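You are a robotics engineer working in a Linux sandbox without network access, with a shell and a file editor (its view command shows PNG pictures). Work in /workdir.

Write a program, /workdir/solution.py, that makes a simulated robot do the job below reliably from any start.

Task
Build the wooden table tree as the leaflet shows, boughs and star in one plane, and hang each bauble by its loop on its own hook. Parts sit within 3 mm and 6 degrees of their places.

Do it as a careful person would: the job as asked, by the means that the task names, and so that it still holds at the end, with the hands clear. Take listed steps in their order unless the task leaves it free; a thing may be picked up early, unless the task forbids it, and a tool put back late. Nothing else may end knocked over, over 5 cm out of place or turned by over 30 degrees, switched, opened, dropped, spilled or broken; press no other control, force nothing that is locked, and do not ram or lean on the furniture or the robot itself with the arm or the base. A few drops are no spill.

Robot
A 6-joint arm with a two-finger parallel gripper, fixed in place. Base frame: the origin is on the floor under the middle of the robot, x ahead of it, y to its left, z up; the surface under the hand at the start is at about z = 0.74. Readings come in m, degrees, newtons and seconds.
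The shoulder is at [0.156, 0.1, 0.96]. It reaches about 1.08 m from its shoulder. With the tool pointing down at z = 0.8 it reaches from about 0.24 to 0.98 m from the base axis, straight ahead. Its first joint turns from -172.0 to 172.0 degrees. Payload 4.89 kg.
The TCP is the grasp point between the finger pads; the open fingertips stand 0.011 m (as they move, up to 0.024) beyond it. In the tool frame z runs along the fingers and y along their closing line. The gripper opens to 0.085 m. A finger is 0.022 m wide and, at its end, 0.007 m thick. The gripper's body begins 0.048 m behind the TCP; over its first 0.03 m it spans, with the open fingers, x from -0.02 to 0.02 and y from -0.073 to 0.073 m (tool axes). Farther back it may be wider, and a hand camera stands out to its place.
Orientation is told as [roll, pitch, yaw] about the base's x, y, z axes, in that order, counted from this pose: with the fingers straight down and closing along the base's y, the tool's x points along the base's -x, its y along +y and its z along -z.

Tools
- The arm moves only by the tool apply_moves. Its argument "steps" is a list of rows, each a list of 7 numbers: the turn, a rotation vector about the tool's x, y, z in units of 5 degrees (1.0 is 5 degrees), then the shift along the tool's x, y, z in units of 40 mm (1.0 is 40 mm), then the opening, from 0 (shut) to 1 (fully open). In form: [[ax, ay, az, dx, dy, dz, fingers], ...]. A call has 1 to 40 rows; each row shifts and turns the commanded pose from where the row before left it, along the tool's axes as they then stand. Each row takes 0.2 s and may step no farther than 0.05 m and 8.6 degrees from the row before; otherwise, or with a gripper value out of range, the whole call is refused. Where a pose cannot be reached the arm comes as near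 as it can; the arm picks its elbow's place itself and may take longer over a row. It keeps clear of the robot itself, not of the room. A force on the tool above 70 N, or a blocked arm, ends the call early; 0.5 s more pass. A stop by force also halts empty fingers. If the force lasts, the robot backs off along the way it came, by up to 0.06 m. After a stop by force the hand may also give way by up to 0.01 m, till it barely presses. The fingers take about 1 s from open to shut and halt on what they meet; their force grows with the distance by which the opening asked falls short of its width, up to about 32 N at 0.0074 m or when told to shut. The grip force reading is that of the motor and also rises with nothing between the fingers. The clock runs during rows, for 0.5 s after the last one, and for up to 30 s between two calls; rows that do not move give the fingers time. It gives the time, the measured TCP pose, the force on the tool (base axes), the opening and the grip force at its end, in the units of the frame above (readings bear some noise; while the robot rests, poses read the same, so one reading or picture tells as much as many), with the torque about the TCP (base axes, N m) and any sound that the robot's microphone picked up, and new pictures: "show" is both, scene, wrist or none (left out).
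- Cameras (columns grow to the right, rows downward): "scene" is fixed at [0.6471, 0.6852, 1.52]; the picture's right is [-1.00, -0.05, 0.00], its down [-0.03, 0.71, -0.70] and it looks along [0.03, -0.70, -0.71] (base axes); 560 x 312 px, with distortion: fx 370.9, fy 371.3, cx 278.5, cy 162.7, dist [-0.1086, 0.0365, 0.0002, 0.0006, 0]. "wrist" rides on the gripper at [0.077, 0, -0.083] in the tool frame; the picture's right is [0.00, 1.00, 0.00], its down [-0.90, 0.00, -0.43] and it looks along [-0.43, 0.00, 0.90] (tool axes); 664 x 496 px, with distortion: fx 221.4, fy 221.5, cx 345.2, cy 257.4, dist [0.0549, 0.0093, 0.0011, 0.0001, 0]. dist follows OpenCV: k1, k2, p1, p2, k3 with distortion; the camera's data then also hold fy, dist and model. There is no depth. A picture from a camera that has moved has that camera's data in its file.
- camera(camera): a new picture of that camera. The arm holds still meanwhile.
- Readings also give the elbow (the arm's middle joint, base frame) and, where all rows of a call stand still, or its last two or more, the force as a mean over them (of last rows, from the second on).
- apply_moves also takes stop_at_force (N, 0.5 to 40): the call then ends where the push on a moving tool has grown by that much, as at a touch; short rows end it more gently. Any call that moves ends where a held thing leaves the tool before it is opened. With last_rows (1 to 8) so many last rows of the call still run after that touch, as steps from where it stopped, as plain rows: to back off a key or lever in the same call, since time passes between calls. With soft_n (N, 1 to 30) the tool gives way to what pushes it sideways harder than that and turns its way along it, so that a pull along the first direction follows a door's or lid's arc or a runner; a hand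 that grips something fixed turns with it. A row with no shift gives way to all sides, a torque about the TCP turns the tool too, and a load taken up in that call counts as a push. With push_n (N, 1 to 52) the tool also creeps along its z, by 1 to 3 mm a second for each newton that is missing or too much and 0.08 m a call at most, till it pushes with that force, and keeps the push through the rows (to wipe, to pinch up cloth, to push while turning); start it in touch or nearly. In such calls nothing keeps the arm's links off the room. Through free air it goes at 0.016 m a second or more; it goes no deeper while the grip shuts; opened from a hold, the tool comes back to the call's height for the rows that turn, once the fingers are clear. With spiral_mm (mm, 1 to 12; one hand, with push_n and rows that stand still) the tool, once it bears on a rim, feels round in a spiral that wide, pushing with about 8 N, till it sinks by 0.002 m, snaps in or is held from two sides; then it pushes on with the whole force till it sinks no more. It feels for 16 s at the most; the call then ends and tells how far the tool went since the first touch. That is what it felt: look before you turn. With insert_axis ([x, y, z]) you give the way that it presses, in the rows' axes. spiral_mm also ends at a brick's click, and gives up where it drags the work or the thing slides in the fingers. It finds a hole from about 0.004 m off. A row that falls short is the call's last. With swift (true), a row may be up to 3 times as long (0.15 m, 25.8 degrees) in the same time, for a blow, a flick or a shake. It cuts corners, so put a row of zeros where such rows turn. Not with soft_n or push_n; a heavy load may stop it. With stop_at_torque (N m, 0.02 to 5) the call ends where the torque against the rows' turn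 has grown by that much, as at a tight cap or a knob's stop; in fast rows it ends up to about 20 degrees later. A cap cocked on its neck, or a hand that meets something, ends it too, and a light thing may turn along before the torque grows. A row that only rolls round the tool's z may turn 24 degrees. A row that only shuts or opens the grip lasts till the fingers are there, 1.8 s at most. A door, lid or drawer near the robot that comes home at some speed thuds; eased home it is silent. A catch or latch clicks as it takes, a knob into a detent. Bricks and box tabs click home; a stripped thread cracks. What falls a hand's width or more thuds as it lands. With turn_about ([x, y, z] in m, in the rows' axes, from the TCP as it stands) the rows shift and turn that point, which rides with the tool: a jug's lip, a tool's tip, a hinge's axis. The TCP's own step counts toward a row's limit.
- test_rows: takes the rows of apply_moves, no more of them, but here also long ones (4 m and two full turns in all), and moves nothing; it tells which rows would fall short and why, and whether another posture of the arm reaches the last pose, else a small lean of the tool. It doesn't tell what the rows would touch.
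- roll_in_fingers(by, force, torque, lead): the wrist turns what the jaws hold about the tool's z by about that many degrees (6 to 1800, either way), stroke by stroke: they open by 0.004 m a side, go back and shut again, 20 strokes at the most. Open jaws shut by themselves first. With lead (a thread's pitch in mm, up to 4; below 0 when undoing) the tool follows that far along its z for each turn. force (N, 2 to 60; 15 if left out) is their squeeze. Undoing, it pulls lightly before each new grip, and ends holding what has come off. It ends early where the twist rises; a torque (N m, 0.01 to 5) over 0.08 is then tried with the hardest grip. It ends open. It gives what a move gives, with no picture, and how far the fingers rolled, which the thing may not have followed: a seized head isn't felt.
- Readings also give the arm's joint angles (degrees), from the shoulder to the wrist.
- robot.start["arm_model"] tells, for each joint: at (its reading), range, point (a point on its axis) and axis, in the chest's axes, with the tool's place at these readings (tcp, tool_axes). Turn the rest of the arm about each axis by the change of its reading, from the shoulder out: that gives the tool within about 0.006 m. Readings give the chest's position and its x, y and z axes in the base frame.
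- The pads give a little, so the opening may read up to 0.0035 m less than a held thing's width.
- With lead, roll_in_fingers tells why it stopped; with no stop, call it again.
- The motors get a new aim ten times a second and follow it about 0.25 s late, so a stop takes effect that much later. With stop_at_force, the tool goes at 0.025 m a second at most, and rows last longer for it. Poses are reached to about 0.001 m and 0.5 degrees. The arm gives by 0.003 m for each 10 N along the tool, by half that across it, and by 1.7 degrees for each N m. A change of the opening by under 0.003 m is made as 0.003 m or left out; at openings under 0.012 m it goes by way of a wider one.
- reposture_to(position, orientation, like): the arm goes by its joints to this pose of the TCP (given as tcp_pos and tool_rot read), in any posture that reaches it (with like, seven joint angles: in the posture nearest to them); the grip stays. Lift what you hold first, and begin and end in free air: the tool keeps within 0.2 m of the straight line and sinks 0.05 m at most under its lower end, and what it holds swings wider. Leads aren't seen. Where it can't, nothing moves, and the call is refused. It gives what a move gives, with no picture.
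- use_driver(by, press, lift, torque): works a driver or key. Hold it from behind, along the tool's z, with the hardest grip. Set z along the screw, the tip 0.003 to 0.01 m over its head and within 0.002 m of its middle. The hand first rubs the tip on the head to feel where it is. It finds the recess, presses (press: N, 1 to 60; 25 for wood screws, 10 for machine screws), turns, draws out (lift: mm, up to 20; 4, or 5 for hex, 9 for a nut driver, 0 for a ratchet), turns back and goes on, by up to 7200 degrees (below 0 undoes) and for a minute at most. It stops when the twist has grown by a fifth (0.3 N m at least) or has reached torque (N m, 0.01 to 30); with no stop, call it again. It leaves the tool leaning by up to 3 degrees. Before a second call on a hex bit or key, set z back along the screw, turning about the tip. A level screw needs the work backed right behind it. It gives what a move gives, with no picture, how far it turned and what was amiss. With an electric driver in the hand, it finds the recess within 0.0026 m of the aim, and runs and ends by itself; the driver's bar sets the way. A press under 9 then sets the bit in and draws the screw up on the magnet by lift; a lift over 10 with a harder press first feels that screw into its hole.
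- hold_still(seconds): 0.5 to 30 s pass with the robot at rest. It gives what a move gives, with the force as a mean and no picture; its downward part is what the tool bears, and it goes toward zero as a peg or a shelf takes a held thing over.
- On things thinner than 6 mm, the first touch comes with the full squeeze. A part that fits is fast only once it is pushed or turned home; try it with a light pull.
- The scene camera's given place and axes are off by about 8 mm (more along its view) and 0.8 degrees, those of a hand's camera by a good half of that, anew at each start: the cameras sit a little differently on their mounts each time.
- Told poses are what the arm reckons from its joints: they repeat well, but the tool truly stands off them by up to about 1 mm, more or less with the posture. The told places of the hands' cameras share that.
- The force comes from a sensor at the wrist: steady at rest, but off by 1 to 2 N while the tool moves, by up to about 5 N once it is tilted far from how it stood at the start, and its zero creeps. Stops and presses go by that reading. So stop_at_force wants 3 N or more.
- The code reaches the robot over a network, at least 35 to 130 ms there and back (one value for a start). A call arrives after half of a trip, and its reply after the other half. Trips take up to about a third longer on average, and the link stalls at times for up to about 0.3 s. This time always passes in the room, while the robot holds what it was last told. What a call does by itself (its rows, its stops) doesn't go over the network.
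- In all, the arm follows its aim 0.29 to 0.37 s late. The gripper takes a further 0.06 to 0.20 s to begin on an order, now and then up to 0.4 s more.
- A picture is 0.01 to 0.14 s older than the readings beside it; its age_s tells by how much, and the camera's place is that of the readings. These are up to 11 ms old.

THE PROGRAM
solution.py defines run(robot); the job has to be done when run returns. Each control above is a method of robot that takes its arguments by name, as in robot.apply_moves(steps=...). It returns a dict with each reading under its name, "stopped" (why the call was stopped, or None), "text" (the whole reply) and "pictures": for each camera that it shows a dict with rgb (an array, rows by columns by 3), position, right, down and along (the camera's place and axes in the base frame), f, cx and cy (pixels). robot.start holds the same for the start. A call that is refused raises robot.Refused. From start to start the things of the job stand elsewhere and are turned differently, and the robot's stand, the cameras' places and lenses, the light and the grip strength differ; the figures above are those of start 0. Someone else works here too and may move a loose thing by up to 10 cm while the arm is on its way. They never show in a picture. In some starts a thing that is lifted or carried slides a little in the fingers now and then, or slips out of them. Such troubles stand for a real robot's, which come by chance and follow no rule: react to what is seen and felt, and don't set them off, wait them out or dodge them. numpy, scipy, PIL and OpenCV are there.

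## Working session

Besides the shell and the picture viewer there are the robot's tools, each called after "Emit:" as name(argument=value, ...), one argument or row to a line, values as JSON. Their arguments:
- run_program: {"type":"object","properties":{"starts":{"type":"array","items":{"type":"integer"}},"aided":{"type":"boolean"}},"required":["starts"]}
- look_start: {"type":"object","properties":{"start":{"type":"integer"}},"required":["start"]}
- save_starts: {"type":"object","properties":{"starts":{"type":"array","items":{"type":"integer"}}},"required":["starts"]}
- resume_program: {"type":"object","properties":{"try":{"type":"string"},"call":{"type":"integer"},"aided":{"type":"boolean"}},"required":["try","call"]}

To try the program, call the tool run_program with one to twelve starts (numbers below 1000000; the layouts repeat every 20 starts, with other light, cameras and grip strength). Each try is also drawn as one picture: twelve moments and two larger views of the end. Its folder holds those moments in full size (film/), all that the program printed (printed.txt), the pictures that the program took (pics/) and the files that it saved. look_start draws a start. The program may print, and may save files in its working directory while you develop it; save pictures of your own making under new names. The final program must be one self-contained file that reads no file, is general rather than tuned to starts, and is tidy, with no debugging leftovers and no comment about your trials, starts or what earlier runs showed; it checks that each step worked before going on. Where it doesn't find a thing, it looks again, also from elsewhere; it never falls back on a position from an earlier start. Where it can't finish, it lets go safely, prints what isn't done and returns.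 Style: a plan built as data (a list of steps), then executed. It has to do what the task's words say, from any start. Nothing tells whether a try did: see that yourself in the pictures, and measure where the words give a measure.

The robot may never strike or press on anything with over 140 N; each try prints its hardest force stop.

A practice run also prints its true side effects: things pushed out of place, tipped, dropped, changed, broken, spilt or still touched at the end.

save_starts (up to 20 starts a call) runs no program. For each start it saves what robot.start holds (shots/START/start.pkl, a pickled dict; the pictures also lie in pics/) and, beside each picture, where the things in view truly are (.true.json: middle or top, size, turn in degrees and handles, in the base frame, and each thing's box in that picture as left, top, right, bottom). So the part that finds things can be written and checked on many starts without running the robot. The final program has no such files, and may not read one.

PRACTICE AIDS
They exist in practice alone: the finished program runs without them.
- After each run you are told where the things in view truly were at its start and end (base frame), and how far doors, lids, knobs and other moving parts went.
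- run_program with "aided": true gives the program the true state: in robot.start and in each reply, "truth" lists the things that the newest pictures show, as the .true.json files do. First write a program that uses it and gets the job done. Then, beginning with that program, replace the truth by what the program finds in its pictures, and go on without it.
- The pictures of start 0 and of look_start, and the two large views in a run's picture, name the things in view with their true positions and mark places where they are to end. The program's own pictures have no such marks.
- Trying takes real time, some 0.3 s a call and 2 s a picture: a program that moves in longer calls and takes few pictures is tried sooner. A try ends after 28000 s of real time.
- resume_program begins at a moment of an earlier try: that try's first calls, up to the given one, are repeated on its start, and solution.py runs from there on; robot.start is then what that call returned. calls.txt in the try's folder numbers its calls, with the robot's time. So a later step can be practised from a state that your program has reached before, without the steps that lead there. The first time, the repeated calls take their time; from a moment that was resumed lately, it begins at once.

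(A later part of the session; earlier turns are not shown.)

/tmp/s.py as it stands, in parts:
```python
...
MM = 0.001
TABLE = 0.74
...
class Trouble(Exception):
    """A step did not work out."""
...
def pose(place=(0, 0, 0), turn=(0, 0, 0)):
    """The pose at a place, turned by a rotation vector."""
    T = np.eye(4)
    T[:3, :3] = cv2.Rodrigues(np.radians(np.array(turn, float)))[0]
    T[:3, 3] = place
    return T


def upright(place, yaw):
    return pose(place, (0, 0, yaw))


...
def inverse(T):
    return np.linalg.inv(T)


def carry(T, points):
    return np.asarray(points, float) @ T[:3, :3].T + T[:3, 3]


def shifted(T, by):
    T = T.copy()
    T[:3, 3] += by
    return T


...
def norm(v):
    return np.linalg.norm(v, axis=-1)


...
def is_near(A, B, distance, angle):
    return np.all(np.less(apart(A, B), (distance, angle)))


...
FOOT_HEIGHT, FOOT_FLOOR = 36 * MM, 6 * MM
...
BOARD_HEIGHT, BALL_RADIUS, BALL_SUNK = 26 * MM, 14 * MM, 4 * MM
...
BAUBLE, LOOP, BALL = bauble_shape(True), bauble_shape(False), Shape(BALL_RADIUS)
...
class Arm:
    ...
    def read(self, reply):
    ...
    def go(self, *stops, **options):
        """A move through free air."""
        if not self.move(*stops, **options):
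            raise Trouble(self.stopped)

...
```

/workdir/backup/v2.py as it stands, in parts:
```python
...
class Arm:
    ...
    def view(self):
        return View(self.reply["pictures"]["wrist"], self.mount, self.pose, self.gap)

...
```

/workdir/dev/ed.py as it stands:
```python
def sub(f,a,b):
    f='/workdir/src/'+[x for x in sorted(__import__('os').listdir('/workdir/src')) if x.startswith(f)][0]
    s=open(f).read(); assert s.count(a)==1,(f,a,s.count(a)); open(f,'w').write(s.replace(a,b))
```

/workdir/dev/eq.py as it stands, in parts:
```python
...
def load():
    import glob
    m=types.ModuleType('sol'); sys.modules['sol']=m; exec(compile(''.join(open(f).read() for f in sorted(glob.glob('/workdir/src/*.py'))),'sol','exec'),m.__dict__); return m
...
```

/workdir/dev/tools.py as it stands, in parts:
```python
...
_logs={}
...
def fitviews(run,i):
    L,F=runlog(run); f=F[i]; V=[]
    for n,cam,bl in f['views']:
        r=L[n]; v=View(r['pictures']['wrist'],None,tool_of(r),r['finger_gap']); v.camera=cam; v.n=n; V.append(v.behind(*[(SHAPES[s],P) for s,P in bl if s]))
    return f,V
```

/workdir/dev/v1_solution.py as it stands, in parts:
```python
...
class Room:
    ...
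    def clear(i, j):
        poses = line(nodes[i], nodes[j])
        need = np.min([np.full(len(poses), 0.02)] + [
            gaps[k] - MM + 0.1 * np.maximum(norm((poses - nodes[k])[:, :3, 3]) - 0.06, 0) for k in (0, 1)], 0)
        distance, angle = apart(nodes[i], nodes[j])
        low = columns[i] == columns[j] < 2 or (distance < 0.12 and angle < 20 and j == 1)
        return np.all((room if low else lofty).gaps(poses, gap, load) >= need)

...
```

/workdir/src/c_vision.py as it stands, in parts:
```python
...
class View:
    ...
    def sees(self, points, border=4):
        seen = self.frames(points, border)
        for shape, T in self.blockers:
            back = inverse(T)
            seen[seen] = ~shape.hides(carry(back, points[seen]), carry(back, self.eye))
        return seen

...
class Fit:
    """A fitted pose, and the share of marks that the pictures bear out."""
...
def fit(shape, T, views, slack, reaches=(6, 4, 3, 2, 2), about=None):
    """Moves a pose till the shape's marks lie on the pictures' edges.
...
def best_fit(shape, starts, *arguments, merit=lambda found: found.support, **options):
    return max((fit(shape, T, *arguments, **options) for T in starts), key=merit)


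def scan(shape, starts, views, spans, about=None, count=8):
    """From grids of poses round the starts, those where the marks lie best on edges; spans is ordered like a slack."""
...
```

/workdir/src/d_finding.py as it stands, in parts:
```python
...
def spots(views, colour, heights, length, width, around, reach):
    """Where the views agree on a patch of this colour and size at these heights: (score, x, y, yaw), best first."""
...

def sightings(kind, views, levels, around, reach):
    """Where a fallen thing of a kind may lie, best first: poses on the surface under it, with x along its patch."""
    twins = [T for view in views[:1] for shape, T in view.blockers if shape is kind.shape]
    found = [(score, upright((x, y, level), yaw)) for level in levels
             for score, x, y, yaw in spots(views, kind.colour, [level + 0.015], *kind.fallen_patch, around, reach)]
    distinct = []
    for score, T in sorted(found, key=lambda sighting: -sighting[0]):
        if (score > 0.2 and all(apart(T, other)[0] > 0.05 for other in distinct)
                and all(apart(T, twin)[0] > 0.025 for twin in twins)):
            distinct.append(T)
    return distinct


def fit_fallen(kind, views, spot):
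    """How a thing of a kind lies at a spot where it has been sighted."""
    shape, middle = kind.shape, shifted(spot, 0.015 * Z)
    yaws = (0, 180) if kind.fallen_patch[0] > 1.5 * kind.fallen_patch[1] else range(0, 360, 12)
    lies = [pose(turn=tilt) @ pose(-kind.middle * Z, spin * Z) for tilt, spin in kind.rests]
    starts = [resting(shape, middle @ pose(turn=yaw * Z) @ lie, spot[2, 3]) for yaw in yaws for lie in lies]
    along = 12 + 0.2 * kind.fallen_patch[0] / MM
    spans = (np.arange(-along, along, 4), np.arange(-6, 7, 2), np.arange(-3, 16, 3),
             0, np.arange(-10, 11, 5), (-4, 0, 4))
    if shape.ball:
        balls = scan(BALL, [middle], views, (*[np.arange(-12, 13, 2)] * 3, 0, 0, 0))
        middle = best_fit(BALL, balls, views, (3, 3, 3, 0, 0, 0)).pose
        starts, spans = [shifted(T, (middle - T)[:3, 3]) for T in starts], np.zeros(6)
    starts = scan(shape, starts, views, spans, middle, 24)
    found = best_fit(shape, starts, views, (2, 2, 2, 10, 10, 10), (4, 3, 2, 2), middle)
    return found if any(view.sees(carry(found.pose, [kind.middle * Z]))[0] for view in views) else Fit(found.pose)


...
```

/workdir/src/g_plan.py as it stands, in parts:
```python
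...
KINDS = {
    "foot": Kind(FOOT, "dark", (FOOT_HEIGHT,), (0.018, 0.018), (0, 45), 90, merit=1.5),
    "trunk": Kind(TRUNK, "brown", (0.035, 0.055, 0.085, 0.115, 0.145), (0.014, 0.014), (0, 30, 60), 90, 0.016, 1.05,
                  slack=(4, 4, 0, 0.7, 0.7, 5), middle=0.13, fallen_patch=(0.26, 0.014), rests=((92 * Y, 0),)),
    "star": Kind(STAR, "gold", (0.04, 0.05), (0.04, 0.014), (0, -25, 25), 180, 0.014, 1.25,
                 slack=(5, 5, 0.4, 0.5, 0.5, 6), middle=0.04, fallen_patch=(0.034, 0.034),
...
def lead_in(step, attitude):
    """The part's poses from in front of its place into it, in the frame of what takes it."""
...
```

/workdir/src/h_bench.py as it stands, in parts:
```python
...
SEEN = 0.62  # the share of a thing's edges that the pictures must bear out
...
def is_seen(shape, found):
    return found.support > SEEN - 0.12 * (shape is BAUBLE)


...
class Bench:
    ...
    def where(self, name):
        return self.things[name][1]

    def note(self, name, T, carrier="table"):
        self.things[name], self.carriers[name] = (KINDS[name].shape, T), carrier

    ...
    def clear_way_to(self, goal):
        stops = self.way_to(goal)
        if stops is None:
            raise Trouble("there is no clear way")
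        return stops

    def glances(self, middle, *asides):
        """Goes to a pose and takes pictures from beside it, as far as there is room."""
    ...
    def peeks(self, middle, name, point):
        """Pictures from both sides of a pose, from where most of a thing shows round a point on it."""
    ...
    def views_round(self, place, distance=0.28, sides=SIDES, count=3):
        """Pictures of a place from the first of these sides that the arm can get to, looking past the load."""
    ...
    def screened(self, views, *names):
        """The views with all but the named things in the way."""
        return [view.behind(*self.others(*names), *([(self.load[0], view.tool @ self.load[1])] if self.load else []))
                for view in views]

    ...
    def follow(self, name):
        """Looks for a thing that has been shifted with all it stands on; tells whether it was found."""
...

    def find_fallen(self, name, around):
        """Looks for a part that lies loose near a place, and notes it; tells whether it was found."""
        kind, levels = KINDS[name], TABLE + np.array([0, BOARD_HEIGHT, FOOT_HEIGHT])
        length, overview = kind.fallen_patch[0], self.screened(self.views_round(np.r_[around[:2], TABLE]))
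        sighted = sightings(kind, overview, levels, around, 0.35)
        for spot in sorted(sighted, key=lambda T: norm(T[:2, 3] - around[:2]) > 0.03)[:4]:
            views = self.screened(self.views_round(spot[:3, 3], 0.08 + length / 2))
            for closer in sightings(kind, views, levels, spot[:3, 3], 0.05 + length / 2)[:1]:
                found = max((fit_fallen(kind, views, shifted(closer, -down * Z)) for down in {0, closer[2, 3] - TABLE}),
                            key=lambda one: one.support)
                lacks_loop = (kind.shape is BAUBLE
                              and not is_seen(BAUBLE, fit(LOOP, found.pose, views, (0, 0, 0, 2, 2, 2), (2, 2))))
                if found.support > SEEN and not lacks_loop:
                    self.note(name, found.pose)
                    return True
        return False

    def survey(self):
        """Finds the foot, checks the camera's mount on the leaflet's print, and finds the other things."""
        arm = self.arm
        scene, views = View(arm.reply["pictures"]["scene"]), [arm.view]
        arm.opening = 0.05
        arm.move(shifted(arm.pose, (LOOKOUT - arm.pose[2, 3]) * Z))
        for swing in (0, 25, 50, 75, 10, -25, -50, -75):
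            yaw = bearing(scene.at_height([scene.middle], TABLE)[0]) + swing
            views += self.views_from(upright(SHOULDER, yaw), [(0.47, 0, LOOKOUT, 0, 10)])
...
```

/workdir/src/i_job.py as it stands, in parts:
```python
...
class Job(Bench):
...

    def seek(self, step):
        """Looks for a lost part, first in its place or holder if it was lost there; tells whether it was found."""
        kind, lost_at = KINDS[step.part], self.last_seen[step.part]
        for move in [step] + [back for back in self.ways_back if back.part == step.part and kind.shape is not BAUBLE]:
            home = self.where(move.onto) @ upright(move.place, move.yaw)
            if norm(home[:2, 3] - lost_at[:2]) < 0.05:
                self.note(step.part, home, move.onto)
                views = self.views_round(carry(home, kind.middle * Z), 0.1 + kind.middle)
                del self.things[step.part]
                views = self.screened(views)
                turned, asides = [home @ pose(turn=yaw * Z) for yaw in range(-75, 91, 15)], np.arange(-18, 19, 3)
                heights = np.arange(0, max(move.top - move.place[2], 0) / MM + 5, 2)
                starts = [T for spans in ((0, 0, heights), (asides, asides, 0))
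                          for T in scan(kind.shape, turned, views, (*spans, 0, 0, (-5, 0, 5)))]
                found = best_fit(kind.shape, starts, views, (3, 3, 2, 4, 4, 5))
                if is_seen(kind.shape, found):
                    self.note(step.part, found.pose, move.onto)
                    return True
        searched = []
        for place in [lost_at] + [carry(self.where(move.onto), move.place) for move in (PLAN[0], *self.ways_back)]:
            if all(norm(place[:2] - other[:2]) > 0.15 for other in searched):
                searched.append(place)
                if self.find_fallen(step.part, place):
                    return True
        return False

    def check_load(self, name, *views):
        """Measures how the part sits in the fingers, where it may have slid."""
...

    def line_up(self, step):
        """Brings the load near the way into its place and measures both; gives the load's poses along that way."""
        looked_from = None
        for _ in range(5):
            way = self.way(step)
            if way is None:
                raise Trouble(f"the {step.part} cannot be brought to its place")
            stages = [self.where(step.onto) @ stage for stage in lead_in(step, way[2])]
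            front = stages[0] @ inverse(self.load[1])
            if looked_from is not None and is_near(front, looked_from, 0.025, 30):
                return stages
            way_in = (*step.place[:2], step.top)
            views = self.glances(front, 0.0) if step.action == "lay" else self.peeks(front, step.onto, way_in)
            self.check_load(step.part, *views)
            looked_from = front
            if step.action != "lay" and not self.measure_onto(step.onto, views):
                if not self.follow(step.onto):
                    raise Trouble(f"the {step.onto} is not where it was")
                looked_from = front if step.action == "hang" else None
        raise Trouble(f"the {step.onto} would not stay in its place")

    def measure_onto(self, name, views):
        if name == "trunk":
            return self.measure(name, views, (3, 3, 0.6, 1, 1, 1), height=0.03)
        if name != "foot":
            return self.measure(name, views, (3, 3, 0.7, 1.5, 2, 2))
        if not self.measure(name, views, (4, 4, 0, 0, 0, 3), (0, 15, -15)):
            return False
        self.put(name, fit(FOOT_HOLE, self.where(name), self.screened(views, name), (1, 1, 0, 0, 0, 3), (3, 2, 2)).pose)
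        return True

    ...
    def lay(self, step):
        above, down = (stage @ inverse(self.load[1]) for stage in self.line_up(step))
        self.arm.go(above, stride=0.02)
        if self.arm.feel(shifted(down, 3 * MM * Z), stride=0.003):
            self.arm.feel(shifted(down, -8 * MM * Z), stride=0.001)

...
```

```bash
cd /workdir && cat > /tmp/e5.py <<'EOF'
exec(open('dev/ed.py').read())
# --- finding
sub('d_f', '''def sightings(kind, views, levels, around, reach):''', '''def sightings(kind, views, around, reach):''')
sub('d_f', '''    found = [(score, upright((x, y, level), yaw)) for level in levels
''', '''    found = [(score, upright((x, y, level), yaw)) for level in TABLE + np.array([0, BOARD_HEIGHT, FOOT_HEIGHT])
''')
sub('d_f', '''    return found if any(view.sees(carry(found.pose, [kind.middle * Z]))[0] for view in views) else Fit(found.pose)
''', '''    witnesses = sum(view.sees(carry(found.pose, [kind.middle * Z]))[0] for view in views)
    return found if witnesses >= (2 if shape.ball else 1) else Fit(found.pose)


def is_bauble(kind, views, found):
    """Whether outline and colour together bear out a fallen bauble, and it has a loop."""
    middle = found.pose[:3, 3]
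    colour = max([patch[0] for patch in spots(views, kind.colour, middle[2:], *kind.patch, middle, 0.03)], default=0)
    return found.support + colour / 4 > 0.72 and fit(LOOP, found.pose, views, (0, 0, 0, 2, 2, 2), (2, 2)).support > 0.5
''')
old=open('src/h_bench.py').read(); a=old.index('    def find_fallen('); b=old.index('    def survey(')
sub('h_', old[a:b], '''    def find_fallen(self, name, around):
        """Looks for a part that lies loose near a place; tells whether it was found."""
        kind, half = KINDS[name], KINDS[name].fallen_patch[0] / 2
        sighted = sightings(kind, self.screened(self.views_round(np.r_[around[:2], TABLE])), around, 0.35)
        for spot in sorted(sighted, key=lambda T: norm(T[:2, 3] - around[:2]) > 0.03)[:4]:
            views = self.screened(self.views_round(spot[:3, 3], 0.08 + half))
            for closer in sightings(kind, views, spot[:3, 3], 0.05 + half)[:1]:
                if self.recognise_fallen(name, views, *(shifted(closer, -up * Z) for up in {0, closer[2, 3] - TABLE})):
                    return True
        return False

    def recognise_fallen(self, name, views, *spots_to_try):
        """Notes how a part lies at one of some spots; tells whether it is there."""
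        kind = KINDS[name]
        found = max((fit_fallen(kind, views, spot) for spot in spots_to_try), key=lambda one: one.support)
        is_there = is_bauble(kind, views, found) if kind.shape is BAUBLE else found.support > SEEN
        if is_there:
            self.note(name, found.pose)
        return is_there

''')
old=open('src/i_job.py').read(); a=old.index('    def seek('); b=old.index('        searched = []')
sub('i_', old[a:b], '''    def find_in_place(self, step):
        """Looks for a part at the place that a step brings it to; tells whether it is there."""
        kind, home = KINDS[step.part], self.where(step.onto) @ upright(step.place, step.yaw)
        if step.action == "lay" and kind.shape is BAUBLE:
            views = self.screened(self.views_round(home[:3, 3], 0.09))
            return self.recognise_fallen(step.part, views, shifted(home, (BALL_SUNK - BALL_RADIUS) * Z))
        self.note(step.part, home, step.onto)
        views = self.views_round(carry(home, kind.middle * Z), 0.1 + kind.middle)
        del self.things[step.part]
        views = self.screened(views)
        turned, asides = [home @ pose(turn=yaw * Z) for yaw in range(-75, 91, 15)], np.arange(-18, 19, 3)
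        heights = np.arange(0, max(step.top - step.place[2], 0) / MM + 5, 2)
        starts = [T for spans in ((0, 0, heights), (asides, asides, 0))
                  for T in scan(kind.shape, turned, views, (*spans, 0, 0, (-5, 0, 5)))]
        found = best_fit(kind.shape, starts, views, (3, 3, 2, 4, 4, 5))
        if is_seen(kind.shape, found):
            self.note(step.part, found.pose, step.onto)
        return is_seen(kind.shape, found)

    def seek(self, step):
        """Looks for a lost part, first in its place or holder if it was lost there; tells whether it was found."""
        lost_at = self.last_seen[step.part]
        for move in (step, *self.ways_back):
            is_close = norm((carry(self.where(move.onto), move.place) - lost_at)[:2]) < 0.05
            if move.part == step.part and is_close and self.find_in_place(move):
                return True
''')
# --- laying
old=open('src/i_job.py').read(); a=old.index('    def line_up('); b=old.index('    def measure_onto(')
sub('i_', old[a:b], '''    def stages(self, step):
        """The load's poses along the way into its place."""
        way = self.way(step)
        if way is None:
            raise Trouble(f"the {step.part} cannot be brought to its place")
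        return [self.where(step.onto) @ stage for stage in lead_in(step, way[2])]

    def line_up(self, step):
        """Brings the load near the way into its place and measures both; gives the load's poses along that way."""
        looked_from = None
        for _ in range(5):
            stages = self.stages(step)
            front = stages[0] @ inverse(self.load[1])
            if looked_from is not None and is_near(front, looked_from, 0.025, 30):
                return stages
            views = self.peeks(front, step.onto, (*step.place[:2], step.top))
            self.check_load(step.part, *views)
            looked_from = front
            if not self.measure_onto(step.onto, views):
                if not self.follow(step.onto):
                    raise Trouble(f"the {step.onto} is not where it was")
                looked_from = front if step.action == "hang" else None
        raise Trouble(f"the {step.onto} would not stay in its place")

''')
sub('i_', '''        above, down = (stage @ inverse(self.load[1]) for stage in self.line_up(step))
        self.arm.go(above, stride=0.02)
''', '''        self.check_load(step.part, *self.glances(self.stages(step)[0] @ inverse(self.load[1]), 0.0))
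        above, down = (stage @ inverse(self.load[1]) for stage in self.stages(step))
        self.arm.go(*self.clear_way_to(above), stride=0.02)
''')
EOF
python /tmp/e5.py; awk 'length>120' src/*.py
cat > dev/t93.py <<'EOF'
exec(open('/workdir/dev/tools.py').read())
D=pickle.load(open('/tmp/fallen.pkl','rb')); last=None; R=[]
for run,i,part,d,sup,nv,T in D:
    if run!=last: _logs.clear(); last=run
    f,V=fitviews(run,i); kind=KINDS[part]; m=T[:3,3]
    if sum(v.sees(m[None])[0] for v in V)<2: continue
    col=max([p[0] for p in spots(V,kind.colour,m[2:],*kind.patch,m,0.03)],default=0)
    R.append((d<.013,sup+col/4,sup,col,is_bauble(kind,V,Fit(T,sup)),run,i,part))
for t in (True,False):
    Q=sorted([r for r in R if r[0]==t],key=lambda r:r[1]*(1 if t else -1)); print(t,len(Q),sum(r[4] for r in Q))
    for r in Q[:9]: print('  ',f'{r[1]:.2f} sup {r[2]:.2f} col {r[3]:.2f}',*r[4:])
EOF
python dev/t93.py
```

```text
True 64 53
   0.49 sup 0.35 col 0.58 False 025_start61 122 red bauble 1
   0.56 sup 0.46 col 0.43 False 025_start61 106 red bauble 1
   0.76 sup 0.53 col 0.92 False 025_start61 66 red bauble 1
   0.77 sup 0.64 col 0.49 True 049_start260 204 silver bauble 1
   0.77 sup 0.59 col 0.74 False 049_start262 152 red bauble 2
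   0.78 sup 0.57 col 0.86 False 049_start262 65 red bauble 1
   0.79 sup 0.58 col 0.82 True 049_start260 68 red bauble 1
   0.79 sup 0.58 col 0.81 True 049_start260 108 red bauble 1
   0.80 sup 0.65 col 0.58 False 025_start66 93 silver bauble 1
False 110 5
   0.77 sup 0.62 col 0.61 True 049_start262 329 silver bauble 2
   0.75 sup 0.61 col 0.57 True 049_start262 261 silver bauble 1
   0.74 sup 0.58 col 0.64 True 049_start262 246 silver bauble 1
   0.73 sup 0.60 col 0.53 True 025_start61 112 red bauble 1
   0.73 sup 0.57 col 0.64 True 028_start103 156 red bauble 1
   0.72 sup 0.54 col 0.72 False 049_start262 259 silver bauble 1
   0.70 sup 0.57 col 0.52 False 025_start61 87 red bauble 1
   0.69 sup 0.57 col 0.48 False 049_start262 331 silver bauble 2
   0.69 sup 0.55 col 0.54 False 025_start61 147 red bauble 2
```

```bash
cd /workdir && wc -l src/*.py && cat dev/t93.py && grep -n "is_bauble" -n src/*.py
```

```text
  103 src/a_geometry.py
  201 src/b_shapes.py
  235 src/c_vision.py
   46 src/d_calibration.py
  171 src/d_finding.py
  171 src/e_room.py
   67 src/f_arm.py
  273 src/g_plan.py
  218 src/h_bench.py
  455 src/i_job.py
 1940 total
exec(open('/workdir/dev/tools.py').read())
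D=pickle.load(open('/tmp/fallen.pkl','rb')); last=None; R=[]
for run,i,part,d,sup,nv,T in D:
    if run!=last: _logs.clear(); last=run
    f,V=fitviews(run,i); kind=KINDS[part]; m=T[:3,3]
    if sum(v.sees(m[None])[0] for v in V)<2: continue
    col=max([p[0] for p in spots(V,kind.colour,m[2:],*kind.patch,m,0.03)],default=0)
    R.append((d<.013,sup+col/4,sup,col,is_bauble(kind,V,Fit(T,sup)),run,i,part))
for t in (True,False):
    Q=sorted([r for r in R if r[0]==t],key=lambda r:r[1]*(1 if t else -1)); print(t,len(Q),sum(r[4] for r in Q))
    for r in Q[:9]: print('  ',f'{r[1]:.2f} sup {r[2]:.2f} col {r[3]:.2f}',*r[4:])
src/d_finding.py:135:def is_bauble(kind, views, found):
src/h_bench.py:159:        is_there = is_bauble(kind, views, found) if kind.shape is BAUBLE else found.support > SEEN
```

```bash
cd /workdir && cat src/d_finding.py
```

```text
# ---------------------------------------------------------------- finding things on the table

CELL = 3 * MM


def background(values, most):
    """What is usual round each pixel, for values from 0 to the most."""
    return cv2.medianBlur(np.clip(values * 255 / most, 1, 255).astype(np.uint8), 61) * (most / 255)


def likeness(view, colour):
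    """How much each pixel has of a colour, from 0 to 1."""
    red, green, blue = np.moveaxis(cv2.GaussianBlur(view.image, (0, 0), 0.8), 2, 0)
    total = red + green + blue + 30
    if colour == "dark":
        measure = (0.9 - total / background(total, 1020)) / 0.4
    elif colour == "brown":
        warmth, shade = (red - green) / total, np.clip((1.1 - total / background(total, 1020)) / 0.25, 0, 1)
        measure = np.minimum((warmth - background(warmth, 0.32)) / 0.04, 1) * shade * (red < 2.2 * green)
    elif colour == "silver":
        measure = (blue / total - background(blue / total, 0.64)) / 0.05 * (blue < red + 10) * (green < red + 10)
    else:
        measure = {"green": (green - red + 0.02 * total) / 0.08, "red": (red - 1.8 * green) / 0.15,
                   "blue": (blue - red + 0.04 * total) / 0.12,
                   "gold": np.minimum(green - 1.8 * blue, 3 * green - 1.5 * red) / 0.1}[colour] / total
    return np.clip(measure, 0, 1).astype(np.float32)


def in_sight(view, height):
    """For each pixel, whether nothing known stands between the camera and this height."""
    pixels = np.stack(np.meshgrid(*(np.arange(2, side, 4) for side in view.size)), 2)
    clear = view.sees(view.at_height(pixels, height), border=0).reshape(pixels.shape[:2])
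    return cv2.resize(cv2.erode(clear.astype(np.float32), np.ones((3, 3))), tuple(view.size))


def stencil(length, width, yaw):
    """Weighs what lies in a rectangle against what lies round it."""
    steps = np.arange(-round(length / 2 / CELL) - 6, round(length / 2 / CELL) + 7) * CELL
    cells = carry(upright((0, 0, 0), -yaw), np.dstack(np.meshgrid(steps, steps, [0])))
    along, across, _ = np.moveaxis(np.abs(cells), 2, 0)
    inside = (along <= length / 2) & (across <= width / 2)
    beyond = np.maximum(along - length / 2, across - width / 2)
    around = (beyond > 4 * MM) & (beyond < 15 * MM)
    kernel = inside / inside.sum() - around / around.sum()
    if length > 3 * width:
        ends = around & (across <= width / 2)
        kernel -= 0.5 * ends / ends.sum()
    return kernel.astype(np.float32)


def spots(views, colour, heights, length, width, around, reach):
    """Where the views agree on a patch of this colour and size at these heights: (score, x, y, yaw), best first."""
    steps = np.arange(-reach, reach, CELL)
    x, y = np.meshgrid(around[0] + steps, around[1] + steps)
    total, count = np.zeros(x.shape, np.float32), np.zeros(x.shape, np.float32)
    for view in views:
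        picture = np.dstack([likeness(view, colour), in_sight(view, min(heights))])
        for height in heights:
            points = np.dstack([x, y, np.full(x.shape, height)])
            like, clear = np.moveaxis(view.colours(view.project(points), picture, cv2.INTER_LINEAR), 2, 0)
            weight = clear * view.frames(points) / len(heights)
            total += like * weight
            count += weight
    plan = total / (count + 0.2)
    yaws = np.arange(0, 180, 6) if length > 1.5 * width else [0]
    scores = np.array([cv2.filter2D(plan, -1, stencil(length, width, yaw)) for yaw in yaws])
    best = scores.max(0)
    peaks = np.argwhere((best >= cv2.dilate(best, np.ones((11, 11), np.uint8))) & (best > 0.08))
    return sorted(((best[i, j], x[i, j], y[i, j], yaws[scores[:, i, j].argmax()]) for i, j in peaks), reverse=True)


@dataclasses.dataclass(frozen=True)
class Kind:
    """A sort of part. It shows its colour at some heights over its origin, in a patch of some length and width."""
    shape: Shape
    colour: str
    heights: tuple
    patch: tuple
    turns: tuple = (0,)  # the yaws to try beside the patch's own
    period: int = 180  # the turn after which it looks the same
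    width: float = 0.0  # between the fingers
    merit: float = 1.35  # what colour and edges must add up to
    slack: tuple = (5, 5, 0.3, 0, 0, 5)  # how far off it may stand once it has been found
    middle: float = 0.0  # the height of its middle over its origin
    fallen_patch: tuple = ()
    rests: tuple = ()  # how it may lie after a fall, a long patch along x: a tilt, and a spin about its own z


def find(kind, views, around, reach, level, tries=5, sure=True):
    """The likeliest thing of a kind standing at this level near a place, or None; sure: the camera is calibrated."""
    best, best_merit = None, kind.merit
    patches = spots(views, kind.colour, level + np.array(kind.heights), *kind.patch, around, reach)
    for score, x, y, yaw in patches[:tries]:
        for turn in kind.turns:
            found = fit(kind.shape, upright((x, y, level), yaw + turn), views, (8, 8, 0 if sure else 6, 0, 0, 15))
            if found.support + score > best_merit:
                best, best_merit = found.pose, found.support + score
    return best


def sightings(kind, views, around, reach):
    """Where a fallen thing of a kind may lie, best first: poses on the surface under it, with x along its patch."""
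    twins = [T for view in views[:1] for shape, T in view.blockers if shape is kind.shape]
    found = [(score, upright((x, y, level), yaw)) for level in TABLE + np.array([0, BOARD_HEIGHT, FOOT_HEIGHT])
             for score, x, y, yaw in spots(views, kind.colour, [level + 0.015], *kind.fallen_patch, around, reach)]
    distinct = []
    for score, T in sorted(found, key=lambda sighting: -sighting[0]):
        if (score > 0.2 and all(apart(T, other)[0] > 0.05 for other in distinct)
                and all(apart(T, twin)[0] > 0.025 for twin in twins)):
            distinct.append(T)
    return distinct


def fit_fallen(kind, views, spot):
    """How a thing of a kind lies at a spot where it has been sighted."""
    shape, middle = kind.shape, shifted(spot, 0.015 * Z)
    yaws = (0, 180) if kind.fallen_patch[0] > 1.5 * kind.fallen_patch[1] else range(0, 360, 12)
    lies = [pose(turn=tilt) @ pose(-kind.middle * Z, spin * Z) for tilt, spin in kind.rests]
    starts = [resting(shape, middle @ pose(turn=yaw * Z) @ lie, spot[2, 3]) for yaw in yaws for lie in lies]
    along = 12 + 0.2 * kind.fallen_patch[0] / MM
    spans = (np.arange(-along, along, 4), np.arange(-6, 7, 2), np.arange(-3, 16, 3),
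             0, np.arange(-10, 11, 5), (-4, 0, 4))
    if shape.ball:
        balls = scan(BALL, [middle], views, (*[np.arange(-12, 13, 2)] * 3, 0, 0, 0))
        middle = best_fit(BALL, balls, views, (3, 3, 3, 0, 0, 0)).pose
        starts, spans = [shifted(T, (middle - T)[:3, 3]) for T in starts], np.zeros(6)
    starts = scan(shape, starts, views, spans, middle, 24)
    found = best_fit(shape, starts, views, (2, 2, 2, 10, 10, 10), (4, 3, 2, 2), middle)
    witnesses = sum(view.sees(carry(found.pose, [kind.middle * Z]))[0] for view in views)
    return found if witnesses >= (2 if shape.ball else 1) else Fit(found.pose)


def is_bauble(kind, views, found):
    """Whether outline and colour together bear out a fallen bauble, and it has a loop."""
    middle = found.pose[:3, 3]
    colour = max([patch[0] for patch in spots(views, kind.colour, middle[2:], *kind.patch, middle, 0.03)], default=0)
    return found.support + colour / 4 > 0.72 and fit(LOOP, found.pose, views, (0, 0, 0, 2, 2, 2), (2, 2)).support > 0.5


def find_leaflet(points, foot):
    """The middle of the leaflet's front edge, from spots in space of which most are print on it."""
    points = points[(np.abs(points[:, 2] - TABLE - 0.14) < 0.13) & (norm(points[:, :2] - foot[:2]) < 0.6)]
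    setback = (points[:, 2] - TABLE) * math.tan(math.radians(LEAFLET_LEAN))
    most, best = 30, None
    for yaw in range(360):
        ahead = points @ heading(yaw + 90) - setback
        near = np.abs(ahead[:, None] - ahead[::max(1, len(ahead) // 40)]) < 0.004
        if near.size and near.sum(0).max() > most:
            on = near[:, near.sum(0).argmax()]
            along = np.percentile(points[on] @ heading(yaw), (1, 99)).mean()
            most, best = on.sum(), upright(TABLE * Z, yaw) @ pose((along, ahead[on].mean(), 0))
    return best


def find_board(views, around, reach):
    """The board under which the coloured things stand as they are packed; the star is at its +y end."""
    seen = {colour: np.array(spots(views, colour, [TABLE + height], size, size, around, reach)[:10]).reshape(-1, 4)
            for colour, height, size in (("red", 0.036, 0.022), ("blue", 0.036, 0.022), ("gold", 0.07, 0.02))}
    slots = [(seen[colour], np.array([x, y, 0.0])) for colour, x, y in PACKING if colour in seen and len(seen[colour])]
    best, best_merit = None, 1.5
    for (seen_a, a), (seen_b, b) in itertools.combinations(slots, 2):
        for p, q in itertools.product(seen_a[:, 1:3], seen_b[:, 1:3]):
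            if abs(norm(q - p) - norm(b - a)) < 0.008:
                board = upright((*p, TABLE), azimuth(q - p) - azimuth(b - a)) @ pose(-a)
                merit = sum(np.max(them[:, 0] * np.exp(-(norm(them[:, 1:3] - carry(board, slot)[:2]) / 0.01) ** 2))
                            for them, slot in slots)
                if merit > best_merit:
                    best, best_merit = board, merit
    return None if best is None else fit(BOARD, best, views, (4, 4, 0, 0, 0, 3)).pose
```

```bash
cd /workdir && cat src/h_bench.py
```

```text
# ---------------------------------------------------------------- what is where

SEEN = 0.62  # the share of a thing's edges that the pictures must bear out
LOOKOUT = 1.15  # a height well above everything on the table
# hand poses for pictures, told from the foot and from the leaflet: ahead, left, z, yaw, lean
FOOT_VIEWS = ((-0.03, -0.14, 1.10, -50, 10), (-0.08, 0, 1.12, 25, 25), (0.03, 0.18, 1.12, -30, 15))
LEAFLET_VIEWS = ((-0.03, 0.13, 1.08, 0, 0), (-0.03, -0.13, 1.08, 0, 0), (-0.03, -0.12, 1.07, 65, 20),
                 (-0.07, 0, 1.07, 0, 30), (-0.03, 0.12, 1.07, -65, 20), (0, 0, 1.09, 100, -10), (0, 0, 1.09, -90, -10))
SIDES = (-50, 0, 50, -90, 90, 25, -25)  # from where to look at a place, in the order of choice


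def is_seen(shape, found):
    return found.support > SEEN - 0.12 * (shape is BAUBLE)


def facing(T, *turns):
    """The sides from which to look at a thing: first those at these angles to its length."""
    return (*(wrap(yaw_of(T) - bearing(T[:3, 3]) + turn, 180) for turn in turns), *SIDES)


class Bench:
    """Keeps track of the things on the table and in the hand, and moves the hand among them."""

    def __init__(self, robot):
        self.arm = Arm(robot)
        self.things = {"table": (TABLETOP, pose((0, 0, TABLE)))}
        self.carriers = collections.defaultdict(lambda: "table")  # what each thing rests on
        self.load = None  # the shape in the hand, with its pose in the tool frame

    def where(self, name):
        return self.things[name][1]

    def note(self, name, T, carrier="table"):
        self.things[name], self.carriers[name] = (KINDS[name].shape, T), carrier

    def put(self, name, T):
        """Notes a new pose for a thing, and takes along what rests on it."""
        change = T @ inverse(self.where(name))
        self.things[name] = (self.things[name][0], T)
        for other in self.things:
            if self.carriers[other] == name:
                self.put(other, change @ self.where(other))

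    def base_of(self, name):
        return name if self.carriers[name] == "table" else self.base_of(self.carriers[name])

    def others(self, *names):
        return [thing for name, thing in self.things.items() if name not in names]

    def is_clear(self, *stops, margin=2 * MM):
        return Room(self.others()).gaps(path(*stops, stride=FINE), self.arm.opening_now, self.load).min() > margin

    def way_to(self, goal, margin=0.0):
        if self.is_clear(goal, margin=margin):
            return route(self.others(), self.arm.pose, goal, self.arm.opening_now, self.load)

    def look_from_first(self, goals, margin):
        """A list with the picture from the first of these poses that the arm can get to, if any."""
        stops = next(filter(None, (self.way_to(goal, margin) for goal in goals)), None)
        return [self.arm.look(*stops)] if stops else []

    def clear_way_to(self, goal):
        stops = self.way_to(goal)
        if stops is None:
            raise Trouble("there is no clear way")
        return stops

    def glances(self, middle, *asides):
        """Goes to a pose and takes pictures from beside it, as far as there is room."""
        stops, views = self.clear_way_to(middle), []
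        for aside in asides:
            spots = [middle @ pose(aside * share * Y) for share in (1, 0.7, -1, 0.4)]
            views.append(self.arm.look(*stops, next((spot for spot in spots if self.is_clear(middle, spot)), middle)))
            stops = []
        return views

    def peeks(self, middle, name, point):
        """Pictures from both sides of a pose, from where most of a thing shows round a point on it."""
        shape, T = self.things[name]

        def outlook(tool):
            view, = self.screened([self.arm.view.foreseen(tool, self.arm.opening_now)], name)
            index, _, _, weights = marks_in_sight(view, shape, T)
            detour = max(apart(middle, tool)[0], 0.045)
            return weights @ np.exp(-norm(shape.points[index] - point) / 0.04 - detour / 0.12)

        views = []
        for side in (1, -1):
            spots = [shifted(middle @ pose((0, side * aside, -back)), up * Z)
                     for aside in (0.045, 0.02, 0.075) for back in (0, 0.03) for up in (0, 0.03, 0.06)]
            views += self.look_from_first(sorted(spots, key=outlook, reverse=True), 0.006)
        return views or self.glances(middle, 0.0)

    def views_from(self, frame, table):
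        views = []
        for ahead, left, z, yaw, lean in table:
            goals = [frame @ tool_pose((ahead - back, left, z - frame[2, 3]), yaw, lean) for back in (0, 0.08)]
            views += self.look_from_first(goals, 0.015)
        return views

    def views_round(self, place, distance=0.28, sides=SIDES, count=3):
        """Pictures of a place from the first of these sides that the arm can get to, looking past the load."""
        views, asides = [], (0.12, -0.12) if self.load else (0,)
        for side in sides:
            goals = (tool_pose(place, bearing(place) + side, lean) @ pose((-0.05, aside, -distance - extra))
                     for extra in (0, 0.06, 0.12) for lean in (25, 10, 40) for aside in asides)
            if len(views) < count:
                views += self.look_from_first(goals, 0.02)
        return views

    def screened(self, views, *names):
        """The views with all but the named things in the way."""
        return [view.behind(*self.others(*names), *([(self.load[0], view.tool @ self.load[1])] if self.load else []))
                for view in views]

    def measure(self, name, views, slack, turns=(0,), height=0.0):
        """Fits a thing to the views near where it is thought to be; tells whether it is there.

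        The slack is about a point at some height in the thing.
        """
        shape, T = self.things[name]
        starts, about = [T @ pose(turn=turn * Z) for turn in turns], upright(carry(T, height * Z), yaw_of(T))
        found = best_fit(shape, starts, self.screened(views, name), slack, about=about)
        if is_seen(shape, found):
            self.put(name, found.pose)
        return is_seen(shape, found)

    def follow(self, name):
        """Looks for a thing that has been shifted with all it stands on; tells whether it was found."""
        base = self.base_of(name)
        T, group = self.where(base), [other for other in self.things if self.base_of(other) == base]
        whole = joined([(shape, inverse(T) @ P) for shape, P in map(self.things.get, group) if shape is not BAUBLE])
        views = self.screened(self.views_round(carry(T, whole.points[:, 2].max() / 2 * Z)), *group)
        shifts, about = np.arange(-114, 115, 3), upright(T[:3, 3], yaw_of(T))
        turned = [about @ pose(turn=turn * Z) @ inverse(about) @ T for turn in range(-20, 21, 5)]
        starts = [T] + scan(whole, turned, views, (shifts, shifts, 0, 0, 0, 0), about, 16)
        found = best_fit(whole, starts, views, (4, 4, 0.5, 0, 0, 4))
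        if is_seen(whole, found) and not is_near(T, found.pose, 2 * MM, 1.5):
            self.put(base, found.pose)
        return is_seen(whole, found)

    def find_fallen(self, name, around):
        """Looks for a part that lies loose near a place; tells whether it was found."""
        kind, half = KINDS[name], KINDS[name].fallen_patch[0] / 2
        sighted = sightings(kind, self.screened(self.views_round(np.r_[around[:2], TABLE])), around, 0.35)
        for spot in sorted(sighted, key=lambda T: norm(T[:2, 3] - around[:2]) > 0.03)[:4]:
            views = self.screened(self.views_round(spot[:3, 3], 0.08 + half))
            for closer in sightings(kind, views, spot[:3, 3], 0.05 + half)[:1]:
                if self.recognise_fallen(name, views, *(shifted(closer, -up * Z) for up in {0, closer[2, 3] - TABLE})):
                    return True
        return False

    def recognise_fallen(self, name, views, *spots_to_try):
        """Notes how a part lies at one of some spots; tells whether it is there."""
        kind = KINDS[name]
        found = max((fit_fallen(kind, views, spot) for spot in spots_to_try), key=lambda one: one.support)
        is_there = is_bauble(kind, views, found) if kind.shape is BAUBLE else found.support > SEEN
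        if is_there:
            self.note(name, found.pose)
        return is_there

    def survey(self):
        """Finds the foot, checks the camera's mount on the leaflet's print, and finds the other things."""
        arm = self.arm
        scene, views = View(arm.reply["pictures"]["scene"]), [arm.view]
        arm.opening = 0.05
        arm.move(shifted(arm.pose, (LOOKOUT - arm.pose[2, 3]) * Z))
        for swing in (0, 25, 50, 75, 10, -25, -50, -75):
            yaw = bearing(scene.at_height([scene.middle], TABLE)[0]) + swing
            views += self.views_from(upright(SHOULDER, yaw), [(0.47, 0, LOOKOUT, 0, 10)])
            foot = find(KINDS["foot"], views[-1:], SHOULDER + 0.55 * heading(yaw), 0.45, TABLE, sure=False)
            if foot is not None:
                break
        else:
            raise Trouble("the foot is nowhere to be seen")
        centre = np.r_[foot[:2, 3], TABLE]
        overview = [views[-1]] + self.views_from(upright(centre, bearing(centre)), FOOT_VIEWS)
        views += overview[1:]
        for sides in ((), (-60, 0, 60), (-100, 100, 30)):
            views += self.views_round(centre, 0.36, sides)
            leaflet = find_leaflet(calibrate(views)[1], centre)
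            if leaflet is not None:
                break
        else:
            raise Trouble("the leaflet is nowhere to be seen")
        self.things["leaflet"] = (LEAFLET, leaflet)
        views += self.views_from(leaflet @ pose(turn=90 * Z), LEAFLET_VIEWS)
        arm.mount, points = calibrate(views)
        for view in views:
            view.camera = view.told @ arm.mount
        if (leaflet := find_leaflet(points, centre)) is not None:
            self.things["leaflet"] = (LEAFLET, leaflet)
        for name in ("foot", "trunk", *BOUGH_HALVES, "board"):
            looks = itertools.chain([overview], (self.views_round(centre, 0.32, sides) for sides in (SIDES, SIDES[3:])))
            if not any(self.recognise(name, views, centre) for views in looks):
                raise Trouble(f"the {name} is nowhere to be seen")

    def recognise(self, name, views, around, reach=0.55):
        """Looks through the views for a thing as it is laid out, and notes it with all that comes with it."""
        if name == "board":
            T = find_board(views, around, reach)
        else:
            T = find(KINDS[name], views, around, reach, TABLE + HOLDER_FLOOR * (name == "trunk"), 8)
        if T is None:
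            return False
        if name == "board":
            self.things[name] = (BOARD, T)
            for colour, x, y in PACKING:
                part = "star" if colour == "gold" else f"{colour} bauble {1 + (x > 0)}"
                self.note(part, T @ pose((x, y, BOARD_HEIGHT + (BALL_RADIUS - BALL_SUNK) * (part != "star"))), name)
        elif name == "trunk":
            self.things["holder"] = (HOLDER, shifted(T, -HOLDER_FLOOR * Z))
            self.note(name, T, "holder")
        else:
            self.note(name, T)
        return True
```

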